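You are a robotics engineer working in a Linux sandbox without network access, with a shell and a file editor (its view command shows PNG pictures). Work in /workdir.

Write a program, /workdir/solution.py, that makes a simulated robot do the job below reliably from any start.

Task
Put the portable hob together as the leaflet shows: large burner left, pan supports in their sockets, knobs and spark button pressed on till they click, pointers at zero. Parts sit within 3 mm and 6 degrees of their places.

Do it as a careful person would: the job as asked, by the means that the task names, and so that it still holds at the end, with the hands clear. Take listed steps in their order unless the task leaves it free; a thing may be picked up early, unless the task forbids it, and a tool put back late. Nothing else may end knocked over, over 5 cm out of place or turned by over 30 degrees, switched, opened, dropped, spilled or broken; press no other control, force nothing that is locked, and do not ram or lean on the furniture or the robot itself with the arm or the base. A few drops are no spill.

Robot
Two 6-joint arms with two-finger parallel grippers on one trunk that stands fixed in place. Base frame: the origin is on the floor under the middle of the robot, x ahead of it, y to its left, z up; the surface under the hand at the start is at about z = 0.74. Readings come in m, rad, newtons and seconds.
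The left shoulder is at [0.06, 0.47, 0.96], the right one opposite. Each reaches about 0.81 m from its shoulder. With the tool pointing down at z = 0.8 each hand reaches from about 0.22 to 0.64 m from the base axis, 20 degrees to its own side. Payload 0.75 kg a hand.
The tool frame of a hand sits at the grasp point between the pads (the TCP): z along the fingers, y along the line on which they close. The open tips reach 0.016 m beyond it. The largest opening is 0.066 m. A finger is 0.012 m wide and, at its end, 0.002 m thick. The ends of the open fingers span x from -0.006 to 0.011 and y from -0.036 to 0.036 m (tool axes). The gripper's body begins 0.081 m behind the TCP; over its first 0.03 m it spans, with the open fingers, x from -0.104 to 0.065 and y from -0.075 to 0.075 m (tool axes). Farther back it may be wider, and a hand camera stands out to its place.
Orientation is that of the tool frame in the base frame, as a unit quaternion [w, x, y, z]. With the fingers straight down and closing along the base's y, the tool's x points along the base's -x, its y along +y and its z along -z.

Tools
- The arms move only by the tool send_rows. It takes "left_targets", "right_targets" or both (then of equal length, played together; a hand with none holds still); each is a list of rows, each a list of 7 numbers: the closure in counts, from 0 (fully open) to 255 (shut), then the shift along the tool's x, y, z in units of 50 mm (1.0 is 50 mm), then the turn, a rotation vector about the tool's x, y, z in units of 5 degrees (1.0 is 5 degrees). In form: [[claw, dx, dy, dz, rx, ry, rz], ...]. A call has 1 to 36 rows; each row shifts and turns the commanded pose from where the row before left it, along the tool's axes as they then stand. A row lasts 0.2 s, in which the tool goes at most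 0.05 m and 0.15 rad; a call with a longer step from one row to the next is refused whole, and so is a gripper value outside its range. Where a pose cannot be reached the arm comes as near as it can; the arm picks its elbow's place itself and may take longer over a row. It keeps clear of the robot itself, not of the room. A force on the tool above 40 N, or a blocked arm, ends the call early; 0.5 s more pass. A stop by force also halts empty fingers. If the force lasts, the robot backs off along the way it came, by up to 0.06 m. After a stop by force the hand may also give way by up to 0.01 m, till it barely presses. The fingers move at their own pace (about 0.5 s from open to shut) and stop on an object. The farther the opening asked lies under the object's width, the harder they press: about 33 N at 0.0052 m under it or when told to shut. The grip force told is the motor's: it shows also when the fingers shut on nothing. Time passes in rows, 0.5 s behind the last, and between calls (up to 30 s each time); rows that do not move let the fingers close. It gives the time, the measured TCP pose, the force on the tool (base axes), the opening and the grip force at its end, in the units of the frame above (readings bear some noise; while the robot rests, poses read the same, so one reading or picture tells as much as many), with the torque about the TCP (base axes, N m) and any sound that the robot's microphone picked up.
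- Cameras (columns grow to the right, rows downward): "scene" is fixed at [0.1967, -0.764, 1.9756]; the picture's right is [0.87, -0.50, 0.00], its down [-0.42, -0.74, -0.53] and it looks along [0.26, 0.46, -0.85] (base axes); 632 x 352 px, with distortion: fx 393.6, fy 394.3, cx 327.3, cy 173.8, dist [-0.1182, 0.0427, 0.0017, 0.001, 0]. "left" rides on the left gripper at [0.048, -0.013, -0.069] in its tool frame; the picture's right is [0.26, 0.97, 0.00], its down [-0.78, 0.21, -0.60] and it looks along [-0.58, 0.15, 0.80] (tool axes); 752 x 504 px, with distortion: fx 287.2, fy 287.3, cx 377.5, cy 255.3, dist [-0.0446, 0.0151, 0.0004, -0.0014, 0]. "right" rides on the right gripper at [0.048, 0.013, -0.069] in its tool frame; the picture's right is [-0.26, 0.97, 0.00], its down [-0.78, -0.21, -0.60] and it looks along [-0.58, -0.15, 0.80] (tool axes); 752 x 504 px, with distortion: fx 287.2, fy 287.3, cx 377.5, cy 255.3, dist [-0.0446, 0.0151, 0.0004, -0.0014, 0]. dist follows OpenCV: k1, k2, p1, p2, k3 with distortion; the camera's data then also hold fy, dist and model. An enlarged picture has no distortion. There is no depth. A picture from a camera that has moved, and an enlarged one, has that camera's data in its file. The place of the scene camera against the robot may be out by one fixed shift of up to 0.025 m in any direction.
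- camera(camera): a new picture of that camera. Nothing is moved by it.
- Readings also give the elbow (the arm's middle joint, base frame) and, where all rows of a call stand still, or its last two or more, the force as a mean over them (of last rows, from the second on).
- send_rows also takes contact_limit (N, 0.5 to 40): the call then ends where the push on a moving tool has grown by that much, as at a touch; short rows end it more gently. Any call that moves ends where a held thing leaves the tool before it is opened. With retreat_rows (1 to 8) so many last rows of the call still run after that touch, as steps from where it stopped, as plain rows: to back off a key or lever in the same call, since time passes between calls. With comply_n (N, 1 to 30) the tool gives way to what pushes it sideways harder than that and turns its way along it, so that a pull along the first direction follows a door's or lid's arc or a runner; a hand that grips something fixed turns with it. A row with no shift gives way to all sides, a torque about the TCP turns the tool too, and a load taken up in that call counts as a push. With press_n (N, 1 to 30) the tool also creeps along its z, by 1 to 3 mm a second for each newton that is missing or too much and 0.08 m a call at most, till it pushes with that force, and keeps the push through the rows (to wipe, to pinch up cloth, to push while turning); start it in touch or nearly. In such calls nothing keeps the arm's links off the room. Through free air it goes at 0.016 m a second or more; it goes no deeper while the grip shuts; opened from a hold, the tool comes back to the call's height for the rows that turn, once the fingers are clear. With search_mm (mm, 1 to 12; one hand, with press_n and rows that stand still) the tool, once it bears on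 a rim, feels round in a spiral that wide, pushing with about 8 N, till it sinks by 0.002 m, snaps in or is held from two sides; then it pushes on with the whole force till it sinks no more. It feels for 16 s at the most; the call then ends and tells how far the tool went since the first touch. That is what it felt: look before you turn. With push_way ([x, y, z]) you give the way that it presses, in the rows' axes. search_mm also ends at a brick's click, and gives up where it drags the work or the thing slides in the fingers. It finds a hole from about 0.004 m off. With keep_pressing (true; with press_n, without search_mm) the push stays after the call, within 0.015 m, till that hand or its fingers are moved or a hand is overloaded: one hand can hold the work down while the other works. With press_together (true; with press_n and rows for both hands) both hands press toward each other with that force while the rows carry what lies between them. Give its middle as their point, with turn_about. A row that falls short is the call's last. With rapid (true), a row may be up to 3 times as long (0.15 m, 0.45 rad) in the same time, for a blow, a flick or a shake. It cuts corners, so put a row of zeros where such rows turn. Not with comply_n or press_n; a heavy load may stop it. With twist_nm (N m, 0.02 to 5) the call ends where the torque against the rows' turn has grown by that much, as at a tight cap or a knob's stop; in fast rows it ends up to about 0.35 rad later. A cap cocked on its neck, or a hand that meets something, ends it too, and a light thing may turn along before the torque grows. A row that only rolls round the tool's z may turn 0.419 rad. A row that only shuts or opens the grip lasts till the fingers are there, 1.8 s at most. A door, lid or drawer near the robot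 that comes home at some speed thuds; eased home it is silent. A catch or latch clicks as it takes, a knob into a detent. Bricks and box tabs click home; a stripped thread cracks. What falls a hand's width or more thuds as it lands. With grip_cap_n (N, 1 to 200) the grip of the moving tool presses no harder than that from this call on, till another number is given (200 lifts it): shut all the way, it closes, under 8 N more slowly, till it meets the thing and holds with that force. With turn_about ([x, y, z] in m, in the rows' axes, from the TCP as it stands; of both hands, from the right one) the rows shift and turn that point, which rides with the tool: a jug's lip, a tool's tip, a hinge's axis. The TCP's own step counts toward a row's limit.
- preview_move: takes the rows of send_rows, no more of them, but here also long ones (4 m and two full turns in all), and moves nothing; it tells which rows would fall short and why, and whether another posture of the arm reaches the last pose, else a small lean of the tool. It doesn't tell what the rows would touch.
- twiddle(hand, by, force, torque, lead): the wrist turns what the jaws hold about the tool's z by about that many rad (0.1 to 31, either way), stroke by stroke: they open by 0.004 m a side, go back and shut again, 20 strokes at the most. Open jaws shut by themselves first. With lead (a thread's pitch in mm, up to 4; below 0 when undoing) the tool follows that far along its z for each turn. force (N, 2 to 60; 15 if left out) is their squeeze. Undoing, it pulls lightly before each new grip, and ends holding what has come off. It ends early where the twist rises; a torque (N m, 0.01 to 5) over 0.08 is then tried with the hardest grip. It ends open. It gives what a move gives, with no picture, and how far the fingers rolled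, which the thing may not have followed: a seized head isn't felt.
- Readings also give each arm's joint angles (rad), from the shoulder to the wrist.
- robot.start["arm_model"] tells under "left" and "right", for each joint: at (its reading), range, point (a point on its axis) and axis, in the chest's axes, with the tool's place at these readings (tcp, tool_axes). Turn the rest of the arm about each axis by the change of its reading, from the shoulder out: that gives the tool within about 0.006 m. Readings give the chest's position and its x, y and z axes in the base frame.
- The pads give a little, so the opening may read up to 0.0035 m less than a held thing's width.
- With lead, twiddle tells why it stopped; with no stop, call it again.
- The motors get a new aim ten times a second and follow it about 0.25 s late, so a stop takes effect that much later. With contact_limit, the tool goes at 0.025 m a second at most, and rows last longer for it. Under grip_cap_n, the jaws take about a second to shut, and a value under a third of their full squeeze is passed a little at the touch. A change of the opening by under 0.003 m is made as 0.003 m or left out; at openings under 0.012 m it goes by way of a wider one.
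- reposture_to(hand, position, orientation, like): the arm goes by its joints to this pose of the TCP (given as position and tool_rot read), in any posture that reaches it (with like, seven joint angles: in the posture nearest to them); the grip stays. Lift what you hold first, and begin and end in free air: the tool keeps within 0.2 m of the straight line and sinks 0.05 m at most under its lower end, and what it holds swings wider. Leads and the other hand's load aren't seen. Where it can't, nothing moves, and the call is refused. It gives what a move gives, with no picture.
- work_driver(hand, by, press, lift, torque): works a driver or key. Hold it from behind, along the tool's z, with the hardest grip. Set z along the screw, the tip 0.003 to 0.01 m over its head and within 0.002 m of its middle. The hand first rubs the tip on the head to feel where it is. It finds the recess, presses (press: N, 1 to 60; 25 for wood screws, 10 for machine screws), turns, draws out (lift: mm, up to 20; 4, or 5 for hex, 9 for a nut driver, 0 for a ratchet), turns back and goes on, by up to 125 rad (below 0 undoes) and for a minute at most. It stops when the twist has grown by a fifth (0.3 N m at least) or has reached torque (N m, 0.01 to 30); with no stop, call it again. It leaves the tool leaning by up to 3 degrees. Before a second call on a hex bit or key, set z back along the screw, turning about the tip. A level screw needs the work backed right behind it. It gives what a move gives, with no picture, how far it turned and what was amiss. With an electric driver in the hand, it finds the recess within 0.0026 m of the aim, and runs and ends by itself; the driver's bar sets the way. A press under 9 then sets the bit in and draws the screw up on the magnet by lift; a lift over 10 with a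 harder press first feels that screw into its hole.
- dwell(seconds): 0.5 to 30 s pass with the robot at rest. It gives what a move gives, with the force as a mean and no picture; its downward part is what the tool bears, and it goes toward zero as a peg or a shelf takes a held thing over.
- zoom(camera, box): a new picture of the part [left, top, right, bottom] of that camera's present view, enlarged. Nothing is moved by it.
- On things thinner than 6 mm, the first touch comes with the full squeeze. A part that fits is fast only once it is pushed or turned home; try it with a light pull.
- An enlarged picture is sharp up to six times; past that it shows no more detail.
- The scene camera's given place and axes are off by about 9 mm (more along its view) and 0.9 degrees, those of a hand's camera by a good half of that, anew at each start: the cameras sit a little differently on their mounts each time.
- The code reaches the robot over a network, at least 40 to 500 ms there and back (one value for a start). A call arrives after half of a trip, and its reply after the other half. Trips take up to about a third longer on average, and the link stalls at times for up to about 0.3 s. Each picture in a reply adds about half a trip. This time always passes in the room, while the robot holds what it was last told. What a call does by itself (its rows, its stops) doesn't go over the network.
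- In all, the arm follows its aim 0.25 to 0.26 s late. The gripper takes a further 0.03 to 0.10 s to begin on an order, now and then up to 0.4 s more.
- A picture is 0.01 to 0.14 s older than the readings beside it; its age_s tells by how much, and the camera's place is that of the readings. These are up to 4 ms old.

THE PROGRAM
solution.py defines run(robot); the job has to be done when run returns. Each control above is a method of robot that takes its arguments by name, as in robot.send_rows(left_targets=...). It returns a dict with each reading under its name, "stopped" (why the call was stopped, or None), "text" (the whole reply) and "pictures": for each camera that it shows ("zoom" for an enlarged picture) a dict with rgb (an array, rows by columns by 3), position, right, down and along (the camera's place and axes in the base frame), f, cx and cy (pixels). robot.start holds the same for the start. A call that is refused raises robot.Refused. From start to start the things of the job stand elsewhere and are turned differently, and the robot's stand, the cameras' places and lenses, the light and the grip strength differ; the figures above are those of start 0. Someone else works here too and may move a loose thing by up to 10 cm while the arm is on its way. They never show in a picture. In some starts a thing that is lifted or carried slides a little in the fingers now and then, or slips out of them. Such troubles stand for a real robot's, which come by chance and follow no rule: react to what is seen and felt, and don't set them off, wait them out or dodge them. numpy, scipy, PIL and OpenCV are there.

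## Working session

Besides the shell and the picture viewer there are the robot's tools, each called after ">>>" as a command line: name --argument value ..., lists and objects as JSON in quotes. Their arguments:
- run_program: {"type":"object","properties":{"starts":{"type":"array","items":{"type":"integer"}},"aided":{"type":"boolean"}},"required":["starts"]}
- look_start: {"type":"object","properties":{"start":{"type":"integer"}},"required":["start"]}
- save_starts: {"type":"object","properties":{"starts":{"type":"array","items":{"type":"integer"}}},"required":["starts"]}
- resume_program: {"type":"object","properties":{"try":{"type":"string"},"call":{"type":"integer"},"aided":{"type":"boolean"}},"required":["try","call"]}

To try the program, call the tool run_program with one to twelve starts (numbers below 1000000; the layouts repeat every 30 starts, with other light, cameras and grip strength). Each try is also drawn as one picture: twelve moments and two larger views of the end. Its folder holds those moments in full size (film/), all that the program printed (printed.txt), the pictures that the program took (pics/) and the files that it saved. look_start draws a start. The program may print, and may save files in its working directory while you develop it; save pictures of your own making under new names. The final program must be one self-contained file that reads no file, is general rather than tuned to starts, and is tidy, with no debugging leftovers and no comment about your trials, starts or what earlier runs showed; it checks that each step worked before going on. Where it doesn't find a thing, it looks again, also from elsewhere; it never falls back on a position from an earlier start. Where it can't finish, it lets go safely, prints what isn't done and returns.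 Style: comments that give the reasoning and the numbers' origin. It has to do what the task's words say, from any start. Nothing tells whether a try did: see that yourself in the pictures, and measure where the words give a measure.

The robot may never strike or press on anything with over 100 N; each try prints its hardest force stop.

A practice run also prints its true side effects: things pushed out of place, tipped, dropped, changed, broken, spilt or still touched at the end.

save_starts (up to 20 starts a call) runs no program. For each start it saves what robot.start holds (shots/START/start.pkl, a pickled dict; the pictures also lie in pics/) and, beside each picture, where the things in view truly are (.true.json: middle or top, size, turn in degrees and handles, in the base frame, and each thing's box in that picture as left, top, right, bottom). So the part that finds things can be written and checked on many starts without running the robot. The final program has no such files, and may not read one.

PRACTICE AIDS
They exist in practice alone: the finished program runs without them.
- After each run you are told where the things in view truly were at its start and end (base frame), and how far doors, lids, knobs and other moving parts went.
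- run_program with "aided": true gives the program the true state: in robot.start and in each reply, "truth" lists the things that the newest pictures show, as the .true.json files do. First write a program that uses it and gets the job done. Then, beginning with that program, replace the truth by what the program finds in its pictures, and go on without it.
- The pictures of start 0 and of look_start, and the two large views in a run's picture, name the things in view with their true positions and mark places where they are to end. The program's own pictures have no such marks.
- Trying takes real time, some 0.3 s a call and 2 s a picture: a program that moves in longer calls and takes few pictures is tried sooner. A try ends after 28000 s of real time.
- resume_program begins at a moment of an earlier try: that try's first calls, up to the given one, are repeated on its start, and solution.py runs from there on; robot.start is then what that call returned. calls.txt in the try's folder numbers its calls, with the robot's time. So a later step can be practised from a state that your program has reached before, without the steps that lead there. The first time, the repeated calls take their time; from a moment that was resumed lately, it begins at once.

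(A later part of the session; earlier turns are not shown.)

View /workdir/v/m.png

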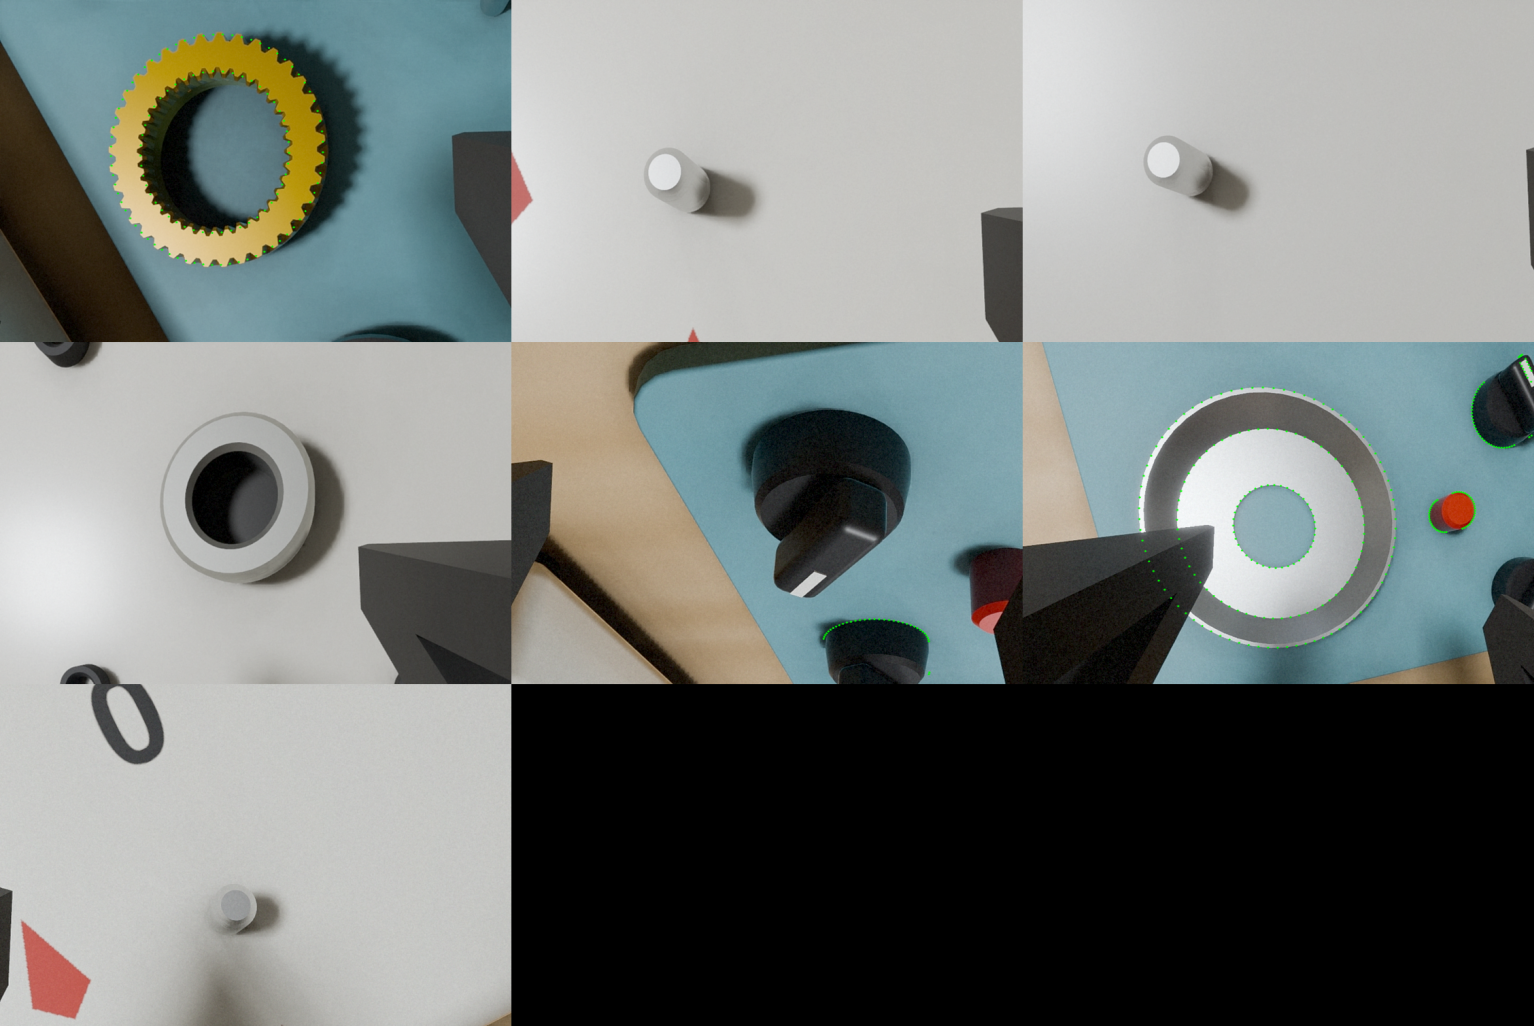

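```bash
cd /workdir && ls && wc -l src/*.py && cat src/a_geom.py src/b_view.py
```

```text
a1.py
a2.py
a3.py
a4.py
ba.py
ba2.py
build.py
cal.py
cal0_left.pkl
cal0_right.pkl
dev
fing.py
geo.py
harness.py
lib.py
mont.py
mounts.py
off.py
pics
runs
shots
solution.py
src
start0
study.pkl
study.py
study2.py
t.py
tab.py
v
views.pkl
views2.pkl
x1.py
x2.py
x3.py
   91 src/a_geom.py
  212 src/b_view.py
   92 src/c_hob.py
  244 src/c_parts.py
   30 src/d_hand.py
  232 src/e_arm.py
   14 src/f_room.py
  915 total
import itertools

import cv2
import numpy as np
from scipy import ndimage
from scipy.optimize import least_squares
from scipy.spatial.transform import Rotation

DEG = np.pi / 180
UP = np.array([0.0, 0.0, 1.0])
FULL_OPENING = 66.0


# ---------------------------------------------------------------- geometry
# Lengths are in mm, angles in rad, poses are 4 x 4 matrices (or stacks of them).

def shift(x, y=None, z=None):
    """A translation, given as one vector or as three numbers."""
    v = np.asarray(x, float) if y is None else np.stack(np.broadcast_arrays(x, y, z), -1)
    T = np.tile(np.eye(4), v.shape[:-1] + (1, 1))
    T[..., :3, 3] = v
    return T


def turn(axis, angle):
    """A rotation about the coordinate axis 0, 1 or 2."""
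    i, j = (axis + 1) % 3, (axis + 2) % 3
    T = np.tile(np.eye(4), np.shape(angle) + (1, 1))
    T[..., i, i] = T[..., j, j] = np.cos(angle)
    T[..., j, i] = np.sin(angle)
    T[..., i, j] = -np.sin(angle)
    return T


def pose_of(x):
    """The pose with rotation vector x[:3] and translation x[3:]."""
    T = shift(x[3:6])
    T[:3, :3] = Rotation.from_rotvec(x[:3]).as_matrix()
    return T


def vector_of(T):
    """The inverse of pose_of."""
    return np.concatenate([Rotation.from_matrix(T[..., :3, :3]).as_rotvec(), T[..., :3, 3]], -1)


def inv(T):
    return np.linalg.inv(T)


def apply(T, X):
    return X @ np.swapaxes(T[..., :3, :3], -1, -2) + (T[..., None, :3, 3] if T.ndim > 2 else T[:3, 3])


def norm(v):
    return np.linalg.norm(v, axis=-1)


def unit(v):
    return v / np.maximum(norm(v), 1e-9)[..., None]


def wrap(angle, period=2 * np.pi):
    return (angle + period / 2) % period - period / 2


def yaw_of(T):
    return np.arctan2(T[..., 1, 0], T[..., 0, 0])


def tilt_of(T):
    return np.arccos(np.clip(T[..., 2, 2], -1, 1))


def upright(T):
    """The same place and heading, without tilt."""
    return shift(T[..., :3, 3]) @ turn(2, yaw_of(T))


def leaning(azimuth, lean, roll=0.0):
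    """Fingers down, leaning toward the azimuth. Roll 0 puts the camera on the side the hand comes from."""
    return turn(2, azimuth) @ turn(1, np.pi - lean) @ turn(2, roll)


def grid(*axes):
    return np.stack(np.meshgrid(*axes, indexing='ij'), -1).reshape(-1, len(axes))


def ring_points(radius, z, count):
    a = np.arange(count) * 2 * np.pi / count
    return np.c_[radius * np.cos(a), radius * np.sin(a), np.full(count, z)]


# ---------------------------------------------------------------- outlines and pictures
# An outline is an array with one row per edge point: place (3), tangent (3), contrast (1).
# Contrast +1: as the camera sees it, the picture is darker to the left of the tangent (inside a
# loop that runs anticlockwise); -1: lighter there; 0: either.

def circle(radius, z, contrast=0, count=48, centre=(0, 0)):
    X = ring_points(radius, z, count)
    return np.c_[X + [*centre, 0], np.cross(UP, X) / radius, np.full(count, contrast)]


def line(a, b, contrast=0, count=4, inset=0.2):
    a, b = np.array(a, float), np.array(b, float)
    s = np.linspace(inset, 1 - inset, count)[:, None]
    return np.c_[a + s * (b - a), np.tile(unit(b - a), (count, 1)), np.full(count, contrast)]


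def polygon(corners, z, contrast, count=4):
    ends = [[x, y, z] for x, y in corners]
    return np.vstack([line(a, b, contrast, count) for a, b in zip(ends, ends[1:] + ends[:1])])


def facing(rim, eye):
    """Which points of a level circle are on the side that faces the eye."""
    return np.sum(np.cross(rim[:, 3:6], UP) * (eye - rim[:, :3]), axis=1) > 0


def drum(radius, bottom, top, eye, contrast=0, count=48, centre=(0, 0)):
    """The silhouette of an upright cylinder: the near half of its foot, the far half of its top."""
    rim = circle(radius, top, contrast, count, centre)
    rim[facing(rim, eye), 2] = bottom
    return rim


def moved(T, outline):
    return np.c_[apply(T, outline[:, :3]), outline[:, 3:6] @ T[:3, :3].T, outline[:, 6]]


def prism(radius, bottom, top):
    """A cylinder as a convex solid: rows (n, d) with n . x <= d inside."""
    sides = np.c_[ring_points(1, 0, 16), np.full(16, radius)]
    return np.vstack([sides, [0, 0, 1, top], [0, 0, -1, -bottom]])


def hidden_by(solid, eye, X):
    """Which points the convex solid hides from the eye."""
    rate = (X - eye) @ solid[:, :3].T
    meet = (solid[:, 3] - solid[:, :3] @ eye) / np.where(np.abs(rate) < 1e-9, 1e-9, rate)
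    enter = np.where(rate <= -1e-9, meet, 0).max(-1)
    leave = np.where(rate > -1e-9, meet, 1).min(-1)
    return np.maximum(enter, 0) < np.minimum(leave, 1)


def slope_of(rgb, blur):
    """The gradient of the colour that changes most, scaled to length 1 at clear edges and 0 in the grain."""
    smooth = cv2.GaussianBlur(rgb, (0, 0), blur)
    g = np.stack([cv2.Sobel(smooth, cv2.CV_32F, 1, 0), cv2.Sobel(smooth, cv2.CV_32F, 0, 1)], -1)
    best = np.argmax(np.sum(g * g, axis=-1), axis=-1)
    step = np.take_along_axis(g, best[..., None, None], axis=2)[:, :, 0] * (blur * 2.5 / 8)    # in grey levels
    return np.float32(step / (norm(step) + 15)[..., None])


class View:
    """An undistorted picture, the pose of its camera and the solids that block its sight."""

    def __init__(self, picture, camera, blinds=()):
        self.rgb = picture['rgb'].astype(np.float32)
        self.f = picture['f']
        self.centre = np.array([picture['cx'], picture['cy']]) - 0.5   # pixel 0 has its middle at 0.5
        self.camera, self.eye = camera, camera[:3, 3]
        self.blinds = list(blinds)                                     # pairs (pose, convex solid)
        self.slopes = {}

    def project(self, X):
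        c = (X - self.eye) @ self.camera[:3, :3]
        return c[..., :2] / np.maximum(c[..., 2:], 1e-3) * self.f + self.centre

    def rays(self, pixels):
        return np.c_[(pixels - self.centre) / self.f, np.ones(len(pixels))] @ self.camera[:3, :3].T

    def on_level(self, pixels, z):
        rays = self.rays(pixels)
        return self.eye + rays * ((z - self.eye[2]) / np.minimum(rays[:, 2:], -1e-3))

    def scale(self, X):
        """Pixels per mm at a place."""
        return self.f / max((X - self.eye) @ self.camera[:3, 2], 1.0)

    def sees(self, X):
        u = self.project(X)
        seen = np.all((u > 3) & (u < np.array(self.rgb.shape[1::-1]) - 4), axis=-1)
        for T, solid in self.blinds:
            back = inv(T)
            seen &= ~hidden_by(solid, apply(back, self.eye), apply(back, X))
        return seen

    def sample(self, pixels, image=None):
        image = self.rgb if image is None else image
        flat = np.clip(pixels, -9, 9999).reshape(-1, pixels.shape[-2], 2).astype(np.float32)
        found = cv2.remap(image, flat, None, cv2.INTER_LINEAR, borderMode=cv2.BORDER_REPLICATE)
        return found.reshape(pixels.shape[:-1] + image.shape[2:])

    def colours(self, X):
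        """The colours at those of the points that are in sight."""
        X = X[self.sees(X)]
        return self.sample(self.project(X)) if len(X) else np.zeros((0, 3))

    def normals(self, outline):
        """Where an outline lies in the picture, and the direction to the right of each tangent."""
        u = self.project(outline[:, :3])
        t = unit(self.project(outline[:, :3] + 0.01 * outline[:, 3:6]) - u)
        return u, np.c_[-t[:, 1], t[:, 0]]

    def reduced(self, factor):
        """The same view, blurred and shrunk by a factor below 1."""
        if factor >= 1:
            return self
        rgb = cv2.GaussianBlur(self.rgb, (0, 0), 1 / factor)
        rgb = cv2.warpAffine(rgb, np.diag([factor, factor, 0])[:2], tuple(int(n * factor) for n in rgb.shape[1::-1]))
        cx, cy = self.centre * factor + 0.5
        return View({'rgb': rgb, 'f': self.f * factor, 'cx': cx, 'cy': cy}, self.camera, self.blinds)

    def slope(self, blur):
        blur = max(round(blur * 2) / 2, 1.0)
        if blur not in self.slopes:
            self.slopes[blur] = slope_of(self.rgb, blur)
        return self.slopes[blur]

    def match(self, outline, offsets, blur):
        """How well the outline, shifted by each offset, lies on edges of the picture (0 to 1)."""
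        _, normal = self.normals(outline)
        g = self.sample(self.project(outline[:, :3] + offsets[:, None]), self.slope(blur))
        along = np.sum(g * normal, axis=-1)
        across = np.abs(g[..., 0] * normal[:, 1] - g[..., 1] * normal[:, 0])
        return np.mean(np.where(outline[:, 6] == 0, np.abs(along), along * outline[:, 6]) - across, axis=1)

    def edges(self, outline, reach):
        """The strongest edge within reach (pixels) across each point: pixel, normal, and whether it is clear."""
        u, normal = self.normals(outline)
        steps = np.arange(-np.ceil(reach) - 3, np.ceil(reach) + 3.1, 0.5)
        along = np.c_[normal[:, 1], -normal[:, 0]]
        path = u[:, None] + normal[:, None] * steps[:, None]
        profile = sum(self.sample(path + k * along[:, None]) for k in (-1, 0, 1)) / 3
        g = ndimage.gaussian_filter1d(profile, 1.8, axis=1, order=1, mode='nearest') * 2
        contrast = outline[:, 6:]
        g = np.where(contrast == 0, np.sqrt(np.mean(g * g, axis=2)), g.mean(axis=2) * contrast)
        peak = (g[:, 6:-6] >= g[:, 5:-7]) & (g[:, 6:-6] >= g[:, 7:-5])
        k = 6 + np.argmax(g[:, 6:-6] * peak / (1 + (steps[6:-6] / reach) ** 2), axis=1)
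        before, top, after = (g[np.arange(len(u)), k + d] for d in (-1, 0, 1))
        offset = steps[k] + 0.25 * (before - after) / np.minimum(before - 2 * top + after, -1e-6)
        clear = (top > 1.5) & (top >= before) & (top >= after)
        return u + normal * offset[:, None], normal, clear


class Fit:
    """The pose of a model that lays its outline on the edges of a picture.

    model(eye) gives the outline in the model's frame. The start pose is trusted as far as sigma
    says (three turns, three shifts, in the model's own axes). Shifts of up to span mm are searched.
    """

    EDGE_NOISE = 0.6   # pixels; neighbouring points share their errors, so more than their scatter

    def __init__(self, view, model, start, sigma, span=(0, 0, 0)):
        self.pose, self.support, self.count, self.information = start, 0.0, 0, np.zeros((6, 6))
        self.view, self.model = view, model
        if self._search(np.array(span, float)):
            for reach in (4, 2.5, 1.5, 1.5):
                self._refine(start, np.array(sigma, float), reach)

    def outline(self):
        outline = moved(self.pose, self.model(apply(inv(self.pose), self.view.eye)))
        return outline[self.view.sees(outline[:, :3])]

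    def _search(self, span):
        """Coarse to fine: each round tries 11 steps a side around the best shift so far."""
        while True:
            outline = self.outline()
            if len(outline) < 12:
                return False
            scale = self.view.scale(outline[:, :3].mean(axis=0))
            if span.max() * scale < 2.5:
                return True
            step = max(span.max() / 11, 1.2 / scale)
            counts = np.ceil(span / step / [1, 1, 2]).astype(int)
            offsets = grid(*[np.linspace(-s, s, 2 * n + 1) for s, n in zip(span, counts)]) @ self.pose[:3, :3].T
            scores = self.view.match(outline[::1 + len(outline) // 250], offsets, 0.6 * step * scale)
            self.pose = shift(offsets[np.argmax(scores)]) @ self.pose
            span = np.minimum(span, step * np.array([1.5, 1.5, 3])) * (step * scale > 1.3)

    def _refine(self, start, sigma, reach):
        view, outline = self.view, self.outline()
        if len(outline) < 12:
            self.support = 0.0
            return
        pixel, normal, clear = view.edges(outline, reach)
        own = apply(inv(self.pose), outline[:, :3])
        for _ in range(3):
            to_camera = inv(view.camera) @ self.pose
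            c = apply(to_camera, own)
            miss = np.sum((c[:, :2] / c[:, 2:] * view.f + view.centre - pixel) * normal, axis=1)
            push = np.c_[normal, -np.sum(normal * c[:, :2], axis=1) / c[:, 2]] * (view.f / c[:, 2:])
            push = push @ to_camera[:3, :3]
            J = np.c_[np.cross(own, push), push]
            weight = clear / (1 + (miss / (0.4 * reach)) ** 2) ** 2 / self.EDGE_NOISE ** 2
            self.information = J.T @ (J * weight[:, None])
            gradient = J.T @ (weight * miss) + vector_of(inv(start) @ self.pose) / sigma ** 2
            self.pose = self.pose @ pose_of(-np.linalg.solve(self.information + np.diag(sigma ** -2), gradient))
        self.count = int(np.sum(clear & (np.abs(miss) < 0.8)))
        self.support = self.count / len(outline)
        self.spread = np.sqrt(np.diag(np.linalg.inv(self.information + np.diag(sigma ** -2))))
```

```bash
cd /workdir && cat src/c_hob.py src/c_parts.py src/d_hand.py
```

```text
# ---------------------------------------------------------------- the hob
# Its frame lies on its top, midway between the burners, x to the back and y to the left.
# All sizes of the hob and its parts were measured in enlarged pictures.

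TABLE = 740.0            # height of the work surface, from the robot's description
BOARD = TABLE + 8        # the boards that the parts lie on
HOB_TOP = TABLE + 57
LEFT, RIGHT = 90.0, -90.0          # y of the burners and of their knobs
SOCKET = 48.1                      # the sockets lie this far from a burner in x and in y
SPINDLE_X = -117.0
SOCKETS = [(x, y + dy) for y in (LEFT, RIGHT) for x in (SOCKET, -SOCKET) for dy in (SOCKET, -SOCKET)]
DARK_SPOTS = np.array(SOCKETS + [(-89.7, y) for y in (LEFT, RIGHT)])             # sockets and printed zeros
RED_SPOTS = np.array([(x, y + dy) for y in (LEFT, RIGHT) for x, dy in ((-117.2, 27.15), (-143, 0))])


def hob_marks():
    """The printed zero and the two red flames round each spindle."""
    a = np.arange(20) * np.pi / 10
    rounded = np.c_[np.cos(a), np.sin(a)]
    rounded = np.sign(rounded) * np.abs(rounded) ** (2 / 2.6) * [6.25, 4.13]     # a superellipse
    marks = []
    for y in (LEFT, RIGHT):
        marks.append(polygon(rounded + [-89.7, y + 0.4], 0, 1, 1))
        for dy, tip, widest, end, half in ((27.15, -107.9, -119.9, -123.7, 4.4), (0.05, -137.2, -144.4, -147.1, 2.23)):
            marks.append(polygon([(tip, y + dy), (widest, y + dy + half), (end, y + dy), (widest, y + dy - half)], 0, 1))
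    return np.vstack(marks)


HOB_MARKS = hob_marks()


def hob_outline(eye):
    return np.vstack([HOB_MARKS] + [drum(6.95, 0, 6.45, eye, 1, 24, centre) for centre in SOCKETS])


def spots_on_white(view):
    """The pixels of small dark and of small red spots on a white ground."""
    grey = view.rgb.mean(axis=2)
    ground = cv2.morphologyEx(cv2.GaussianBlur(grey, (0, 0), 1), cv2.MORPH_CLOSE, np.ones((61, 61)))
    red, green = view.rgb[..., 0], view.rgb[..., 1]
    is_red = (red - green > 0.25 * ground) & (red > 1.5 * green)
    kinds = []
    for mask in ((grey < 0.55 * ground) & ~is_red, is_red):
        _, _, stats, middles = cv2.connectedComponentsWithStats(ndimage.binary_fill_holes(mask).astype(np.uint8))
        spots = []
        for (_, _, width, height, area), middle in zip(stats[1:], middles[1:]):
            if 10 <= area <= 4000 and area > 0.3 * width * height:
                round_it = middle + ring_points(0.5 * max(width, height) + 4, 0, 16)[:, :2]
                colour = np.median(view.sample(round_it), axis=0)
                if colour.min() > max(0.75 * colour.max(), 70):
                    spots.append(middle)
        kinds.append(np.array(spots).reshape(-1, 2))
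    return kinds


def find_hob(view):
    """The hob's pose from its pattern of spots, wherever it stands and with a camera some degrees off."""
    dark, red = spots_on_white(view)
    pixels = np.vstack([dark, red])
    if len(pixels) < 6:
        return None
    seen = view.on_level(pixels, HOB_TOP)[:, :2] @ [1, 1j]
    model = np.vstack([DARK_SPOTS, RED_SPOTS]) @ [1, 1j]
    other_kind = (np.arange(len(model)) < len(DARK_SPOTS))[:, None] != (np.arange(len(seen)) < len(dark))
    # Two pairs of spots fix a turn, a shift and a scale; the other spots vote.
    m, s = np.nonzero(~other_kind)
    i, j = np.triu_indices(len(m), 1)
    apart = np.abs(model[m[j]] - model[m[i]]) > 80
    i, j = i[apart], j[apart]
    factor = (seen[s[j]] - seen[s[i]]) / (model[m[j]] - model[m[i]])
    likely = (np.abs(np.abs(factor) - 1) < 0.25) & (factor.real > 0)       # the knobs face the robot
    if not likely.any():
        return None
    factor, origin = factor[likely], (seen[s[i]] - factor * model[m[i]])[likely]
    misses = np.abs((origin[:, None] + factor[:, None] * model)[..., None] - seen) + 1e3 * other_kind
    best = np.argmax(np.maximum(0, 1 - (misses.min(axis=2) / 14) ** 2).sum(axis=1))
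    hit = misses[best].min(axis=1) < 14
    if hit.sum() < 6:
        return None
    spots = np.c_[model.real, model.imag, 3.0 * (np.arange(len(model)) < len(SOCKETS))][hit]
    pixels = pixels[misses[best].argmin(axis=1)][hit]
    start = shift(origin[best].real, origin[best].imag, HOB_TOP) @ turn(2, np.angle(factor[best]))
    sigma = np.array([0.1, 0.1, 0.3, 50, 50, 30])

    def errors(x):
        return np.r_[(view.project(apply(start @ pose_of(x), spots)) - pixels).ravel(), x / sigma]

    rough = start @ pose_of(least_squares(errors, np.zeros(6), loss='soft_l1', x_scale=sigma).x)
    fit = Fit(view, hob_outline, rough, sigma)
    return fit if fit.support > 0.5 and fit.count > 80 else None


# ---------------------------------------------------------------- the parts
# A part's frame lies in the middle of its underside, with z up.

def brightness(colours):
    return float(np.median(colours.max(axis=1))) if len(colours) else np.nan


def tint(colours):
    """The median colour over its strongest channel."""
    colour = np.median(colours, axis=0) + 4 if len(colours) else np.full(3, np.nan)
    return colour / colour.max()


def bar_outline(middle, tangent, width, height, eye):
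    """Both silhouette edges of a dark level bar of rectangular section."""
    side = np.cross(tangent, UP)
    right = np.cross(tangent, eye - middle)
    corner = side * np.sign(np.sum(right * side, axis=1))[:, None] * width / 2 + UP * np.sign(right[:, 2:]) * height / 2
    return np.vstack([np.c_[middle + s * corner, tangent, np.full(len(middle), s)] for s in (1, -1)])


class Kind:
    """A sort of part. The defaults are those of a round one that is pinched across its diameter."""

    symmetry = 0          # 0: round; n: the same after 1/n of a turn
    sharpest = np.inf     # pixels per mm beyond which detail only disturbs the outline
    clicks = False        # whether it is pressed home
    entry = 5.0           # how far above its seat it meets what guides it
    approach = -UP        # the way the fingers come in; None: along their own length

    def __init__(self, name, radius, height, grip_height):
        self.name, self.radius, self.height, self.grip_height = name, radius, height, grip_height
        self.key = radius, height                 # the circle (radius, z) by which it is first spotted
        self.width = 2 * radius                   # between the fingers when it is held
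        self.opening = min(self.width + 14, FULL_OPENING)
        self.columns = np.array([[0, 0, radius, height]])
        self.solid = prism(radius + 1, 0, height + 0.5)

    def grips(self):
        """Grip poses and their costs: a leaning hand reaches farther, and with its camera on top it sees best."""
        lean, roll = grid(np.arange(10, 49, 3) * DEG, [0, np.pi]).T
        poses = shift(0, 0, self.grip_height) @ leaning(0, lean, roll)
        return poses, np.where(roll > 0, np.abs(lean - 0.4), 1 + 8 * lean)

    def hull(self):
        return np.vstack([ring_points(self.radius, self.height / 2, 12), ring_points(self.radius / 2, 0, 6)])


class Liner(Kind):
    entry, approach = 16.0, None

    def __init__(self):
        super().__init__('drip liner', 57.5, 14.0, 7.5)
        self.key, self.width, self.opening = (56.6, 14.0), 2.0, 10.0

    def outline(self, eye):
        floor = circle(44.7, 2, 0, 64)
        rise = (eye[2] - 2) / np.maximum(np.sum(np.cross(floor[:, 3:6], UP) * (eye - floor[:, :3]), axis=1), 1e-3)
        return np.vstack([circle(57.5, 14, 0, 80), floor[rise > 1.2], circle(19.6, 2, 0, 40)])

    def plausible(self, view, T):
        return tint(view.colours(apply(T, ring_points(33, 2, 24)))).min() > 0.7

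    def grips(self):
        """Too wide for the hand, it is taken by its wall, which slopes at 47 degrees, 8 mm down from the rim."""
        return shift(-51.1, 0, self.grip_height) @ leaning(0, 43.3 * DEG, np.array([1, -1]) * np.pi / 2), np.zeros(2)

    def hull(self):
        return np.vstack([ring_points(57.5, 12, 24), ring_points(45, 0, 24), ring_points(25, 0, 8)])


class Head(Kind):
    entry = 16.0

    def __init__(self, name, radius):
        super().__init__(name, radius, 33.0, 26.5)

    def outline(self, eye):
        return np.vstack([circle(self.radius, 33, 0, 64), circle(self.radius - 2.8, 33, 0, 48), circle(8, 27, 1, 32)])

    def plausible(self, view, T):
        floor = view.colours(apply(T, ring_points(12, 27, 12)))
        return tint(floor).min() > 0.7 and brightness(view.colours(apply(T, ring_points(3, 27, 6)))) < 0.75 * brightness(floor)


class Ring(Kind):
    sharpest = 1.3        # blurs away the teeth, which are 1.7 mm deep

    def __init__(self, name, radius, bore):
        super().__init__(name, radius, 16.0, 9.0)
        self.bore, self.key = bore, (radius - 0.8, 16.0)

    def outline(self, eye):
        return np.vstack([circle(self.radius - 0.8, 16, 0, 72), circle(self.bore + 0.8, 16, 0, 48)])

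    def plausible(self, view, T):
        red, green, blue = tint(view.colours(apply(T, ring_points((self.radius + self.bore) / 2, 16, 24))))
        return red > 0.95 and green > 0.5 and blue < 0.85 * green


class Cap(Kind):
    def __init__(self, name, radius):
        super().__init__(name, radius, 13.0, 7.5)
        self.key = radius, 9.5

    def outline(self, eye):
        return drum(self.radius, 5, 10.5, eye, 1, 96)

    def plausible(self, view, T):
        top = view.colours(apply(T, np.vstack([ring_points(self.radius * k, 12, 12) for k in (0.3, 0.55, 0.8)])))
        round_it = view.colours(apply(T, ring_points(self.radius + 10, 0, 24)))
        return tint(top).min() > 0.7 and brightness(top) < brightness(round_it)


class Support(Kind):
    """Four legs on a circle of 68 mm, a hoop round them, and a prong inward from the top of each."""

    symmetry, entry = 4, 6.5

    def __init__(self):
        super().__init__('pan support', 71.0, 62.0, 53.0)
        self.key, self.width, self.opening = (68.0, 25.0), 5.0, 18.0
        prongs = np.vstack([ring_points(r, 62, 4) for r in np.linspace(39, 68, 5)])
        self.columns = np.insert(np.vstack([prongs, ring_points(68, 28, 48)]), 2, 4.0, axis=1)
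        self.solid = None

    def outline(self, eye):
        hoop = circle(68, 25, 0, 72)
        hoop = hoop[np.abs(hoop[:, :2]).min(axis=1) > 8]
        bars = [bar_outline(hoop[:, :3], hoop[:, 3:6], 6, 6, eye)]
        for out in ring_points(1, 0, 4):
            prong = line(36 * out + 59 * UP, 65 * out + 59 * UP, 0, 8, 0.1)
            bars.append(bar_outline(prong[:, :3], prong[:, 3:6], 5, 6, eye))
            leg = np.vstack([line(68 * out + a * UP, 68 * out + b * UP, 0, 5, 0.1) for a, b in ((1, 20), (30, 54))])
            right = 3 * unit(np.cross(UP, eye - 68 * out))
            if eye[2] < 5 * norm((eye - 68 * out)[:2]):
                bars += [leg + [*(s * right), 0, 0, 0, s] for s in (1, -1)]
        return np.vstack(bars)

    def plausible(self, view, T):
        hoop, inside = (brightness(view.colours(apply(T, ring_points(r, 25, 36)))) for r in (68, 57))
        return hoop < 0.85 * inside

    def grips(self):
        """By a prong, near its inner end, where the weight has the least lever."""
        lean, roll = grid(np.arange(0, 31, 5) * DEG, [0, np.pi]).T
        return shift(-44, 0, self.grip_height) @ leaning(0, lean, roll), np.abs(lean - 0.3) + 0.5 * (roll == 0)

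    def hull(self):
        return np.vstack([ring_points(68, 0, 4), ring_points(70, 22, 24), ring_points(36, 56, 4)])


class Knob(Kind):
    """A round foot with a bar on top; the white pointer lies along x."""

    symmetry, clicks, entry = 1, True, 16.0

    def __init__(self):
        super().__init__('knob', 18.0, 27.0, 14.5)
        self.key, self.width, self.opening = (17.0, 7.0), 11.0, 25.0

    def outline(self, eye):
        foot = drum(17.5, 0, 10.5, eye, 1, 72)
        bar = np.array([[1, 0, 0, 18.5], [-1, 0, 0, 16], [0, 1, 0, 6.5], [0, -1, 0, 6.5], [0, 0, 1, 28], [0, 0, -1, -13]])
        pointer = polygon([(4, -1.6), (15.7, -1.6), (15.7, 1.6), (4, 1.6)], 27, -1, 6)
        return np.vstack([foot[~hidden_by(bar, eye, foot[:, :3])], pointer])

    def plausible(self, view, T):
        foot, round_it = (brightness(view.colours(apply(T, ring_points(r, z, 16)))) for r, z in ((11, 12), (28, 0)))
        return foot < 0.7 * round_it

    def grips(self):
        """By the bar, which squares it to the hand, with the fingertips just over the foot."""
        lean, roll = grid(np.arange(-30, 31, 5) * DEG, [0, np.pi]).T
        return shift(0, 0, self.grip_height + 5 * np.abs(np.sin(lean))) @ leaning(0, lean, roll), 2 * np.abs(lean)


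class Button(Kind):
    clicks, entry = True, 16.0

    def __init__(self):
        super().__init__('spark button', 9.0, 18.0, 9.0)
        self.key = 9.0, 10.0

    def outline(self, eye):
        return drum(9, 0, 16, eye, 0, 48)

    def plausible(self, view, T):
        red, green, blue = tint(view.colours(apply(T, ring_points(3, 14, 8))))
        return red > 0.95 and max(green, blue) < 0.55

    def grips(self):
        lean, roll = grid(np.arange(0, 41, 5) * DEG, [0, np.pi]).T
        return shift(0, 0, self.grip_height) @ leaning(0, lean, roll), lean + 0.5 * (roll == 0)


def locate(view, kind, start, span, tilt=0.008, depth=3.0):
    """Fit a part in a picture, up to span mm to the side of where it is thought to be."""
    view = view.reduced(kind.sharpest / view.scale(start[:3, 3]))
    heading = 0.08 if kind.symmetry else 1e-4
    return Fit(view, kind.outline, start, [tilt, tilt, heading, span, span, depth], (span, span, min(span, 2 * depth)))


def headings(view, kind, T):
    """The pose turned so that a knob's pointer or a support's prongs lie on those in the picture."""
    if not kind.symmetry:
        return T
    mark = np.array([[7, 0, 27], [10, 0, 27], [13, 0, 27]] if kind.symmetry == 1 else
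                    np.vstack([ring_points(r, 60, 4) for r in range(40, 68, 4)]), float)
    turned = T @ turn(2, np.arange(0, 2 * np.pi / kind.symmetry, 1.5 * DEG))
    light = view.sample(view.project(apply(turned, mark))).max(axis=-1).mean(axis=-1)
    light = ndimage.gaussian_filter1d(light, 2, mode='wrap')
    return turned[np.argmax(light) if kind.symmetry == 1 else np.argmin(light)]


def spot(view, kind, level):
    """All parts of a kind that stand upright at that level: circles of the right size, then checked closely."""
    radius, height = kind.key
    cell, half = 1.5, 280                # the picture is laid flat on the circle's level, 840 mm square
    steps = cell * np.arange(-half, half)
    plane = grid(view.eye[0] + steps, view.eye[1] + steps, [level + height])
    pixels = view.project(plane).reshape(2 * half, 2 * half, 2)
    inside = np.all((pixels > 0) & (pixels < view.rgb.shape[1::-1]), axis=-1)
    gy, gx = np.moveaxis(slope_of(view.sample(pixels), 1.5) * inside[..., None], -1, 0)
    doubled = (gx + 1j * gy) ** 2 / (np.hypot(gx, gy) + 1e-6)     # doubling the angle drops the edge's sign
    reach = np.arange(-int(radius / cell) - 4, int(radius / cell) + 5) * cell
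    offset = reach[:, None] + 1j * reach
    bands = (radius - 3.5, radius + 3.5) if kind.symmetry == 4 else (radius,)
    kernel = sum(np.exp(-((np.abs(offset) - band) / 1.5) ** 2) for band in bands)
    kernel = kernel / kernel.sum() * np.exp(2j * np.angle(offset))
    score = sum(cv2.filter2D(np.float32(part(doubled)), -1, np.float32(part(kernel))) for part in (np.real, np.imag))
    peaks = np.flatnonzero((score > 0.22) & (score == ndimage.maximum_filter(score, int(radius / cell) | 1)))
    fits = []
    for peak in peaks[np.argsort(-score.ravel()[peaks])][:12]:
        T = shift(plane[peak] - height * UP)
        if kind.plausible(view, T):
            fit = locate(view, kind, headings(view, kind, T), 4)
            fit = locate(view, kind, headings(view, kind, fit.pose), 2) if kind.symmetry else fit
            whole = len(kind.outline(apply(inv(fit.pose), view.eye)))
            if fit.support > 0.65 and fit.count > 0.45 * whole and kind.plausible(view, fit.pose):
                fits.append(fit)
    return fits


# ---------------------------------------------------------------- the hand
# The grip frame has the tool's axes; its origin is midway between the very ends of the fingers.


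def finger_outline(opening):
    """The edges near both fingertips that the hand's camera sees against the ground."""
    lines = []
    for side in (1, -1):
        front, back = np.array([4.95, side * opening / 2, 0]), np.array([-4.95, side * opening / 2, 0])
        outer = front + [0, side * 2.1, 0]
        chain = [(outer + 24 * np.array([0.203, side * 0.437, -1]), outer), (front, back),
                 (back, back + 30 * np.array([-0.358, side * 0.1, -1]))]
        lines += [line(a, b, side, 16, 0.12) for a, b in chain]
    return np.vstack(lines)


def finger_solids(opening, margin=1.2):
    """Each finger as a wedge, with the block at its root."""
    solids = []
    for side in (1, -1):
        wedge = np.array([[0, 0, 1, 0], [0, -1, -0.1, 0], [0, 1, 0.437, 2.1], [-1, 0, 0.358, 4.95],
                          [1, 0, 0.37, 4.95], [1, 0.47, 0.41, 5.95]])
        root = np.array([[0, 0, 1, -50], [0, -1, -0.1, 0], [0, 1, 0, 45], [-1, 0, 0, 35], [1, 0, 0.2, 13]])
        for planes in (wedge, root):
            planes = planes.astype(float)
            planes[:, 3] += planes[:, 1] * opening / 2 + margin * norm(planes[:, :3])
            solids.append(planes * [1, side, 1, 1])
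    return solids
```

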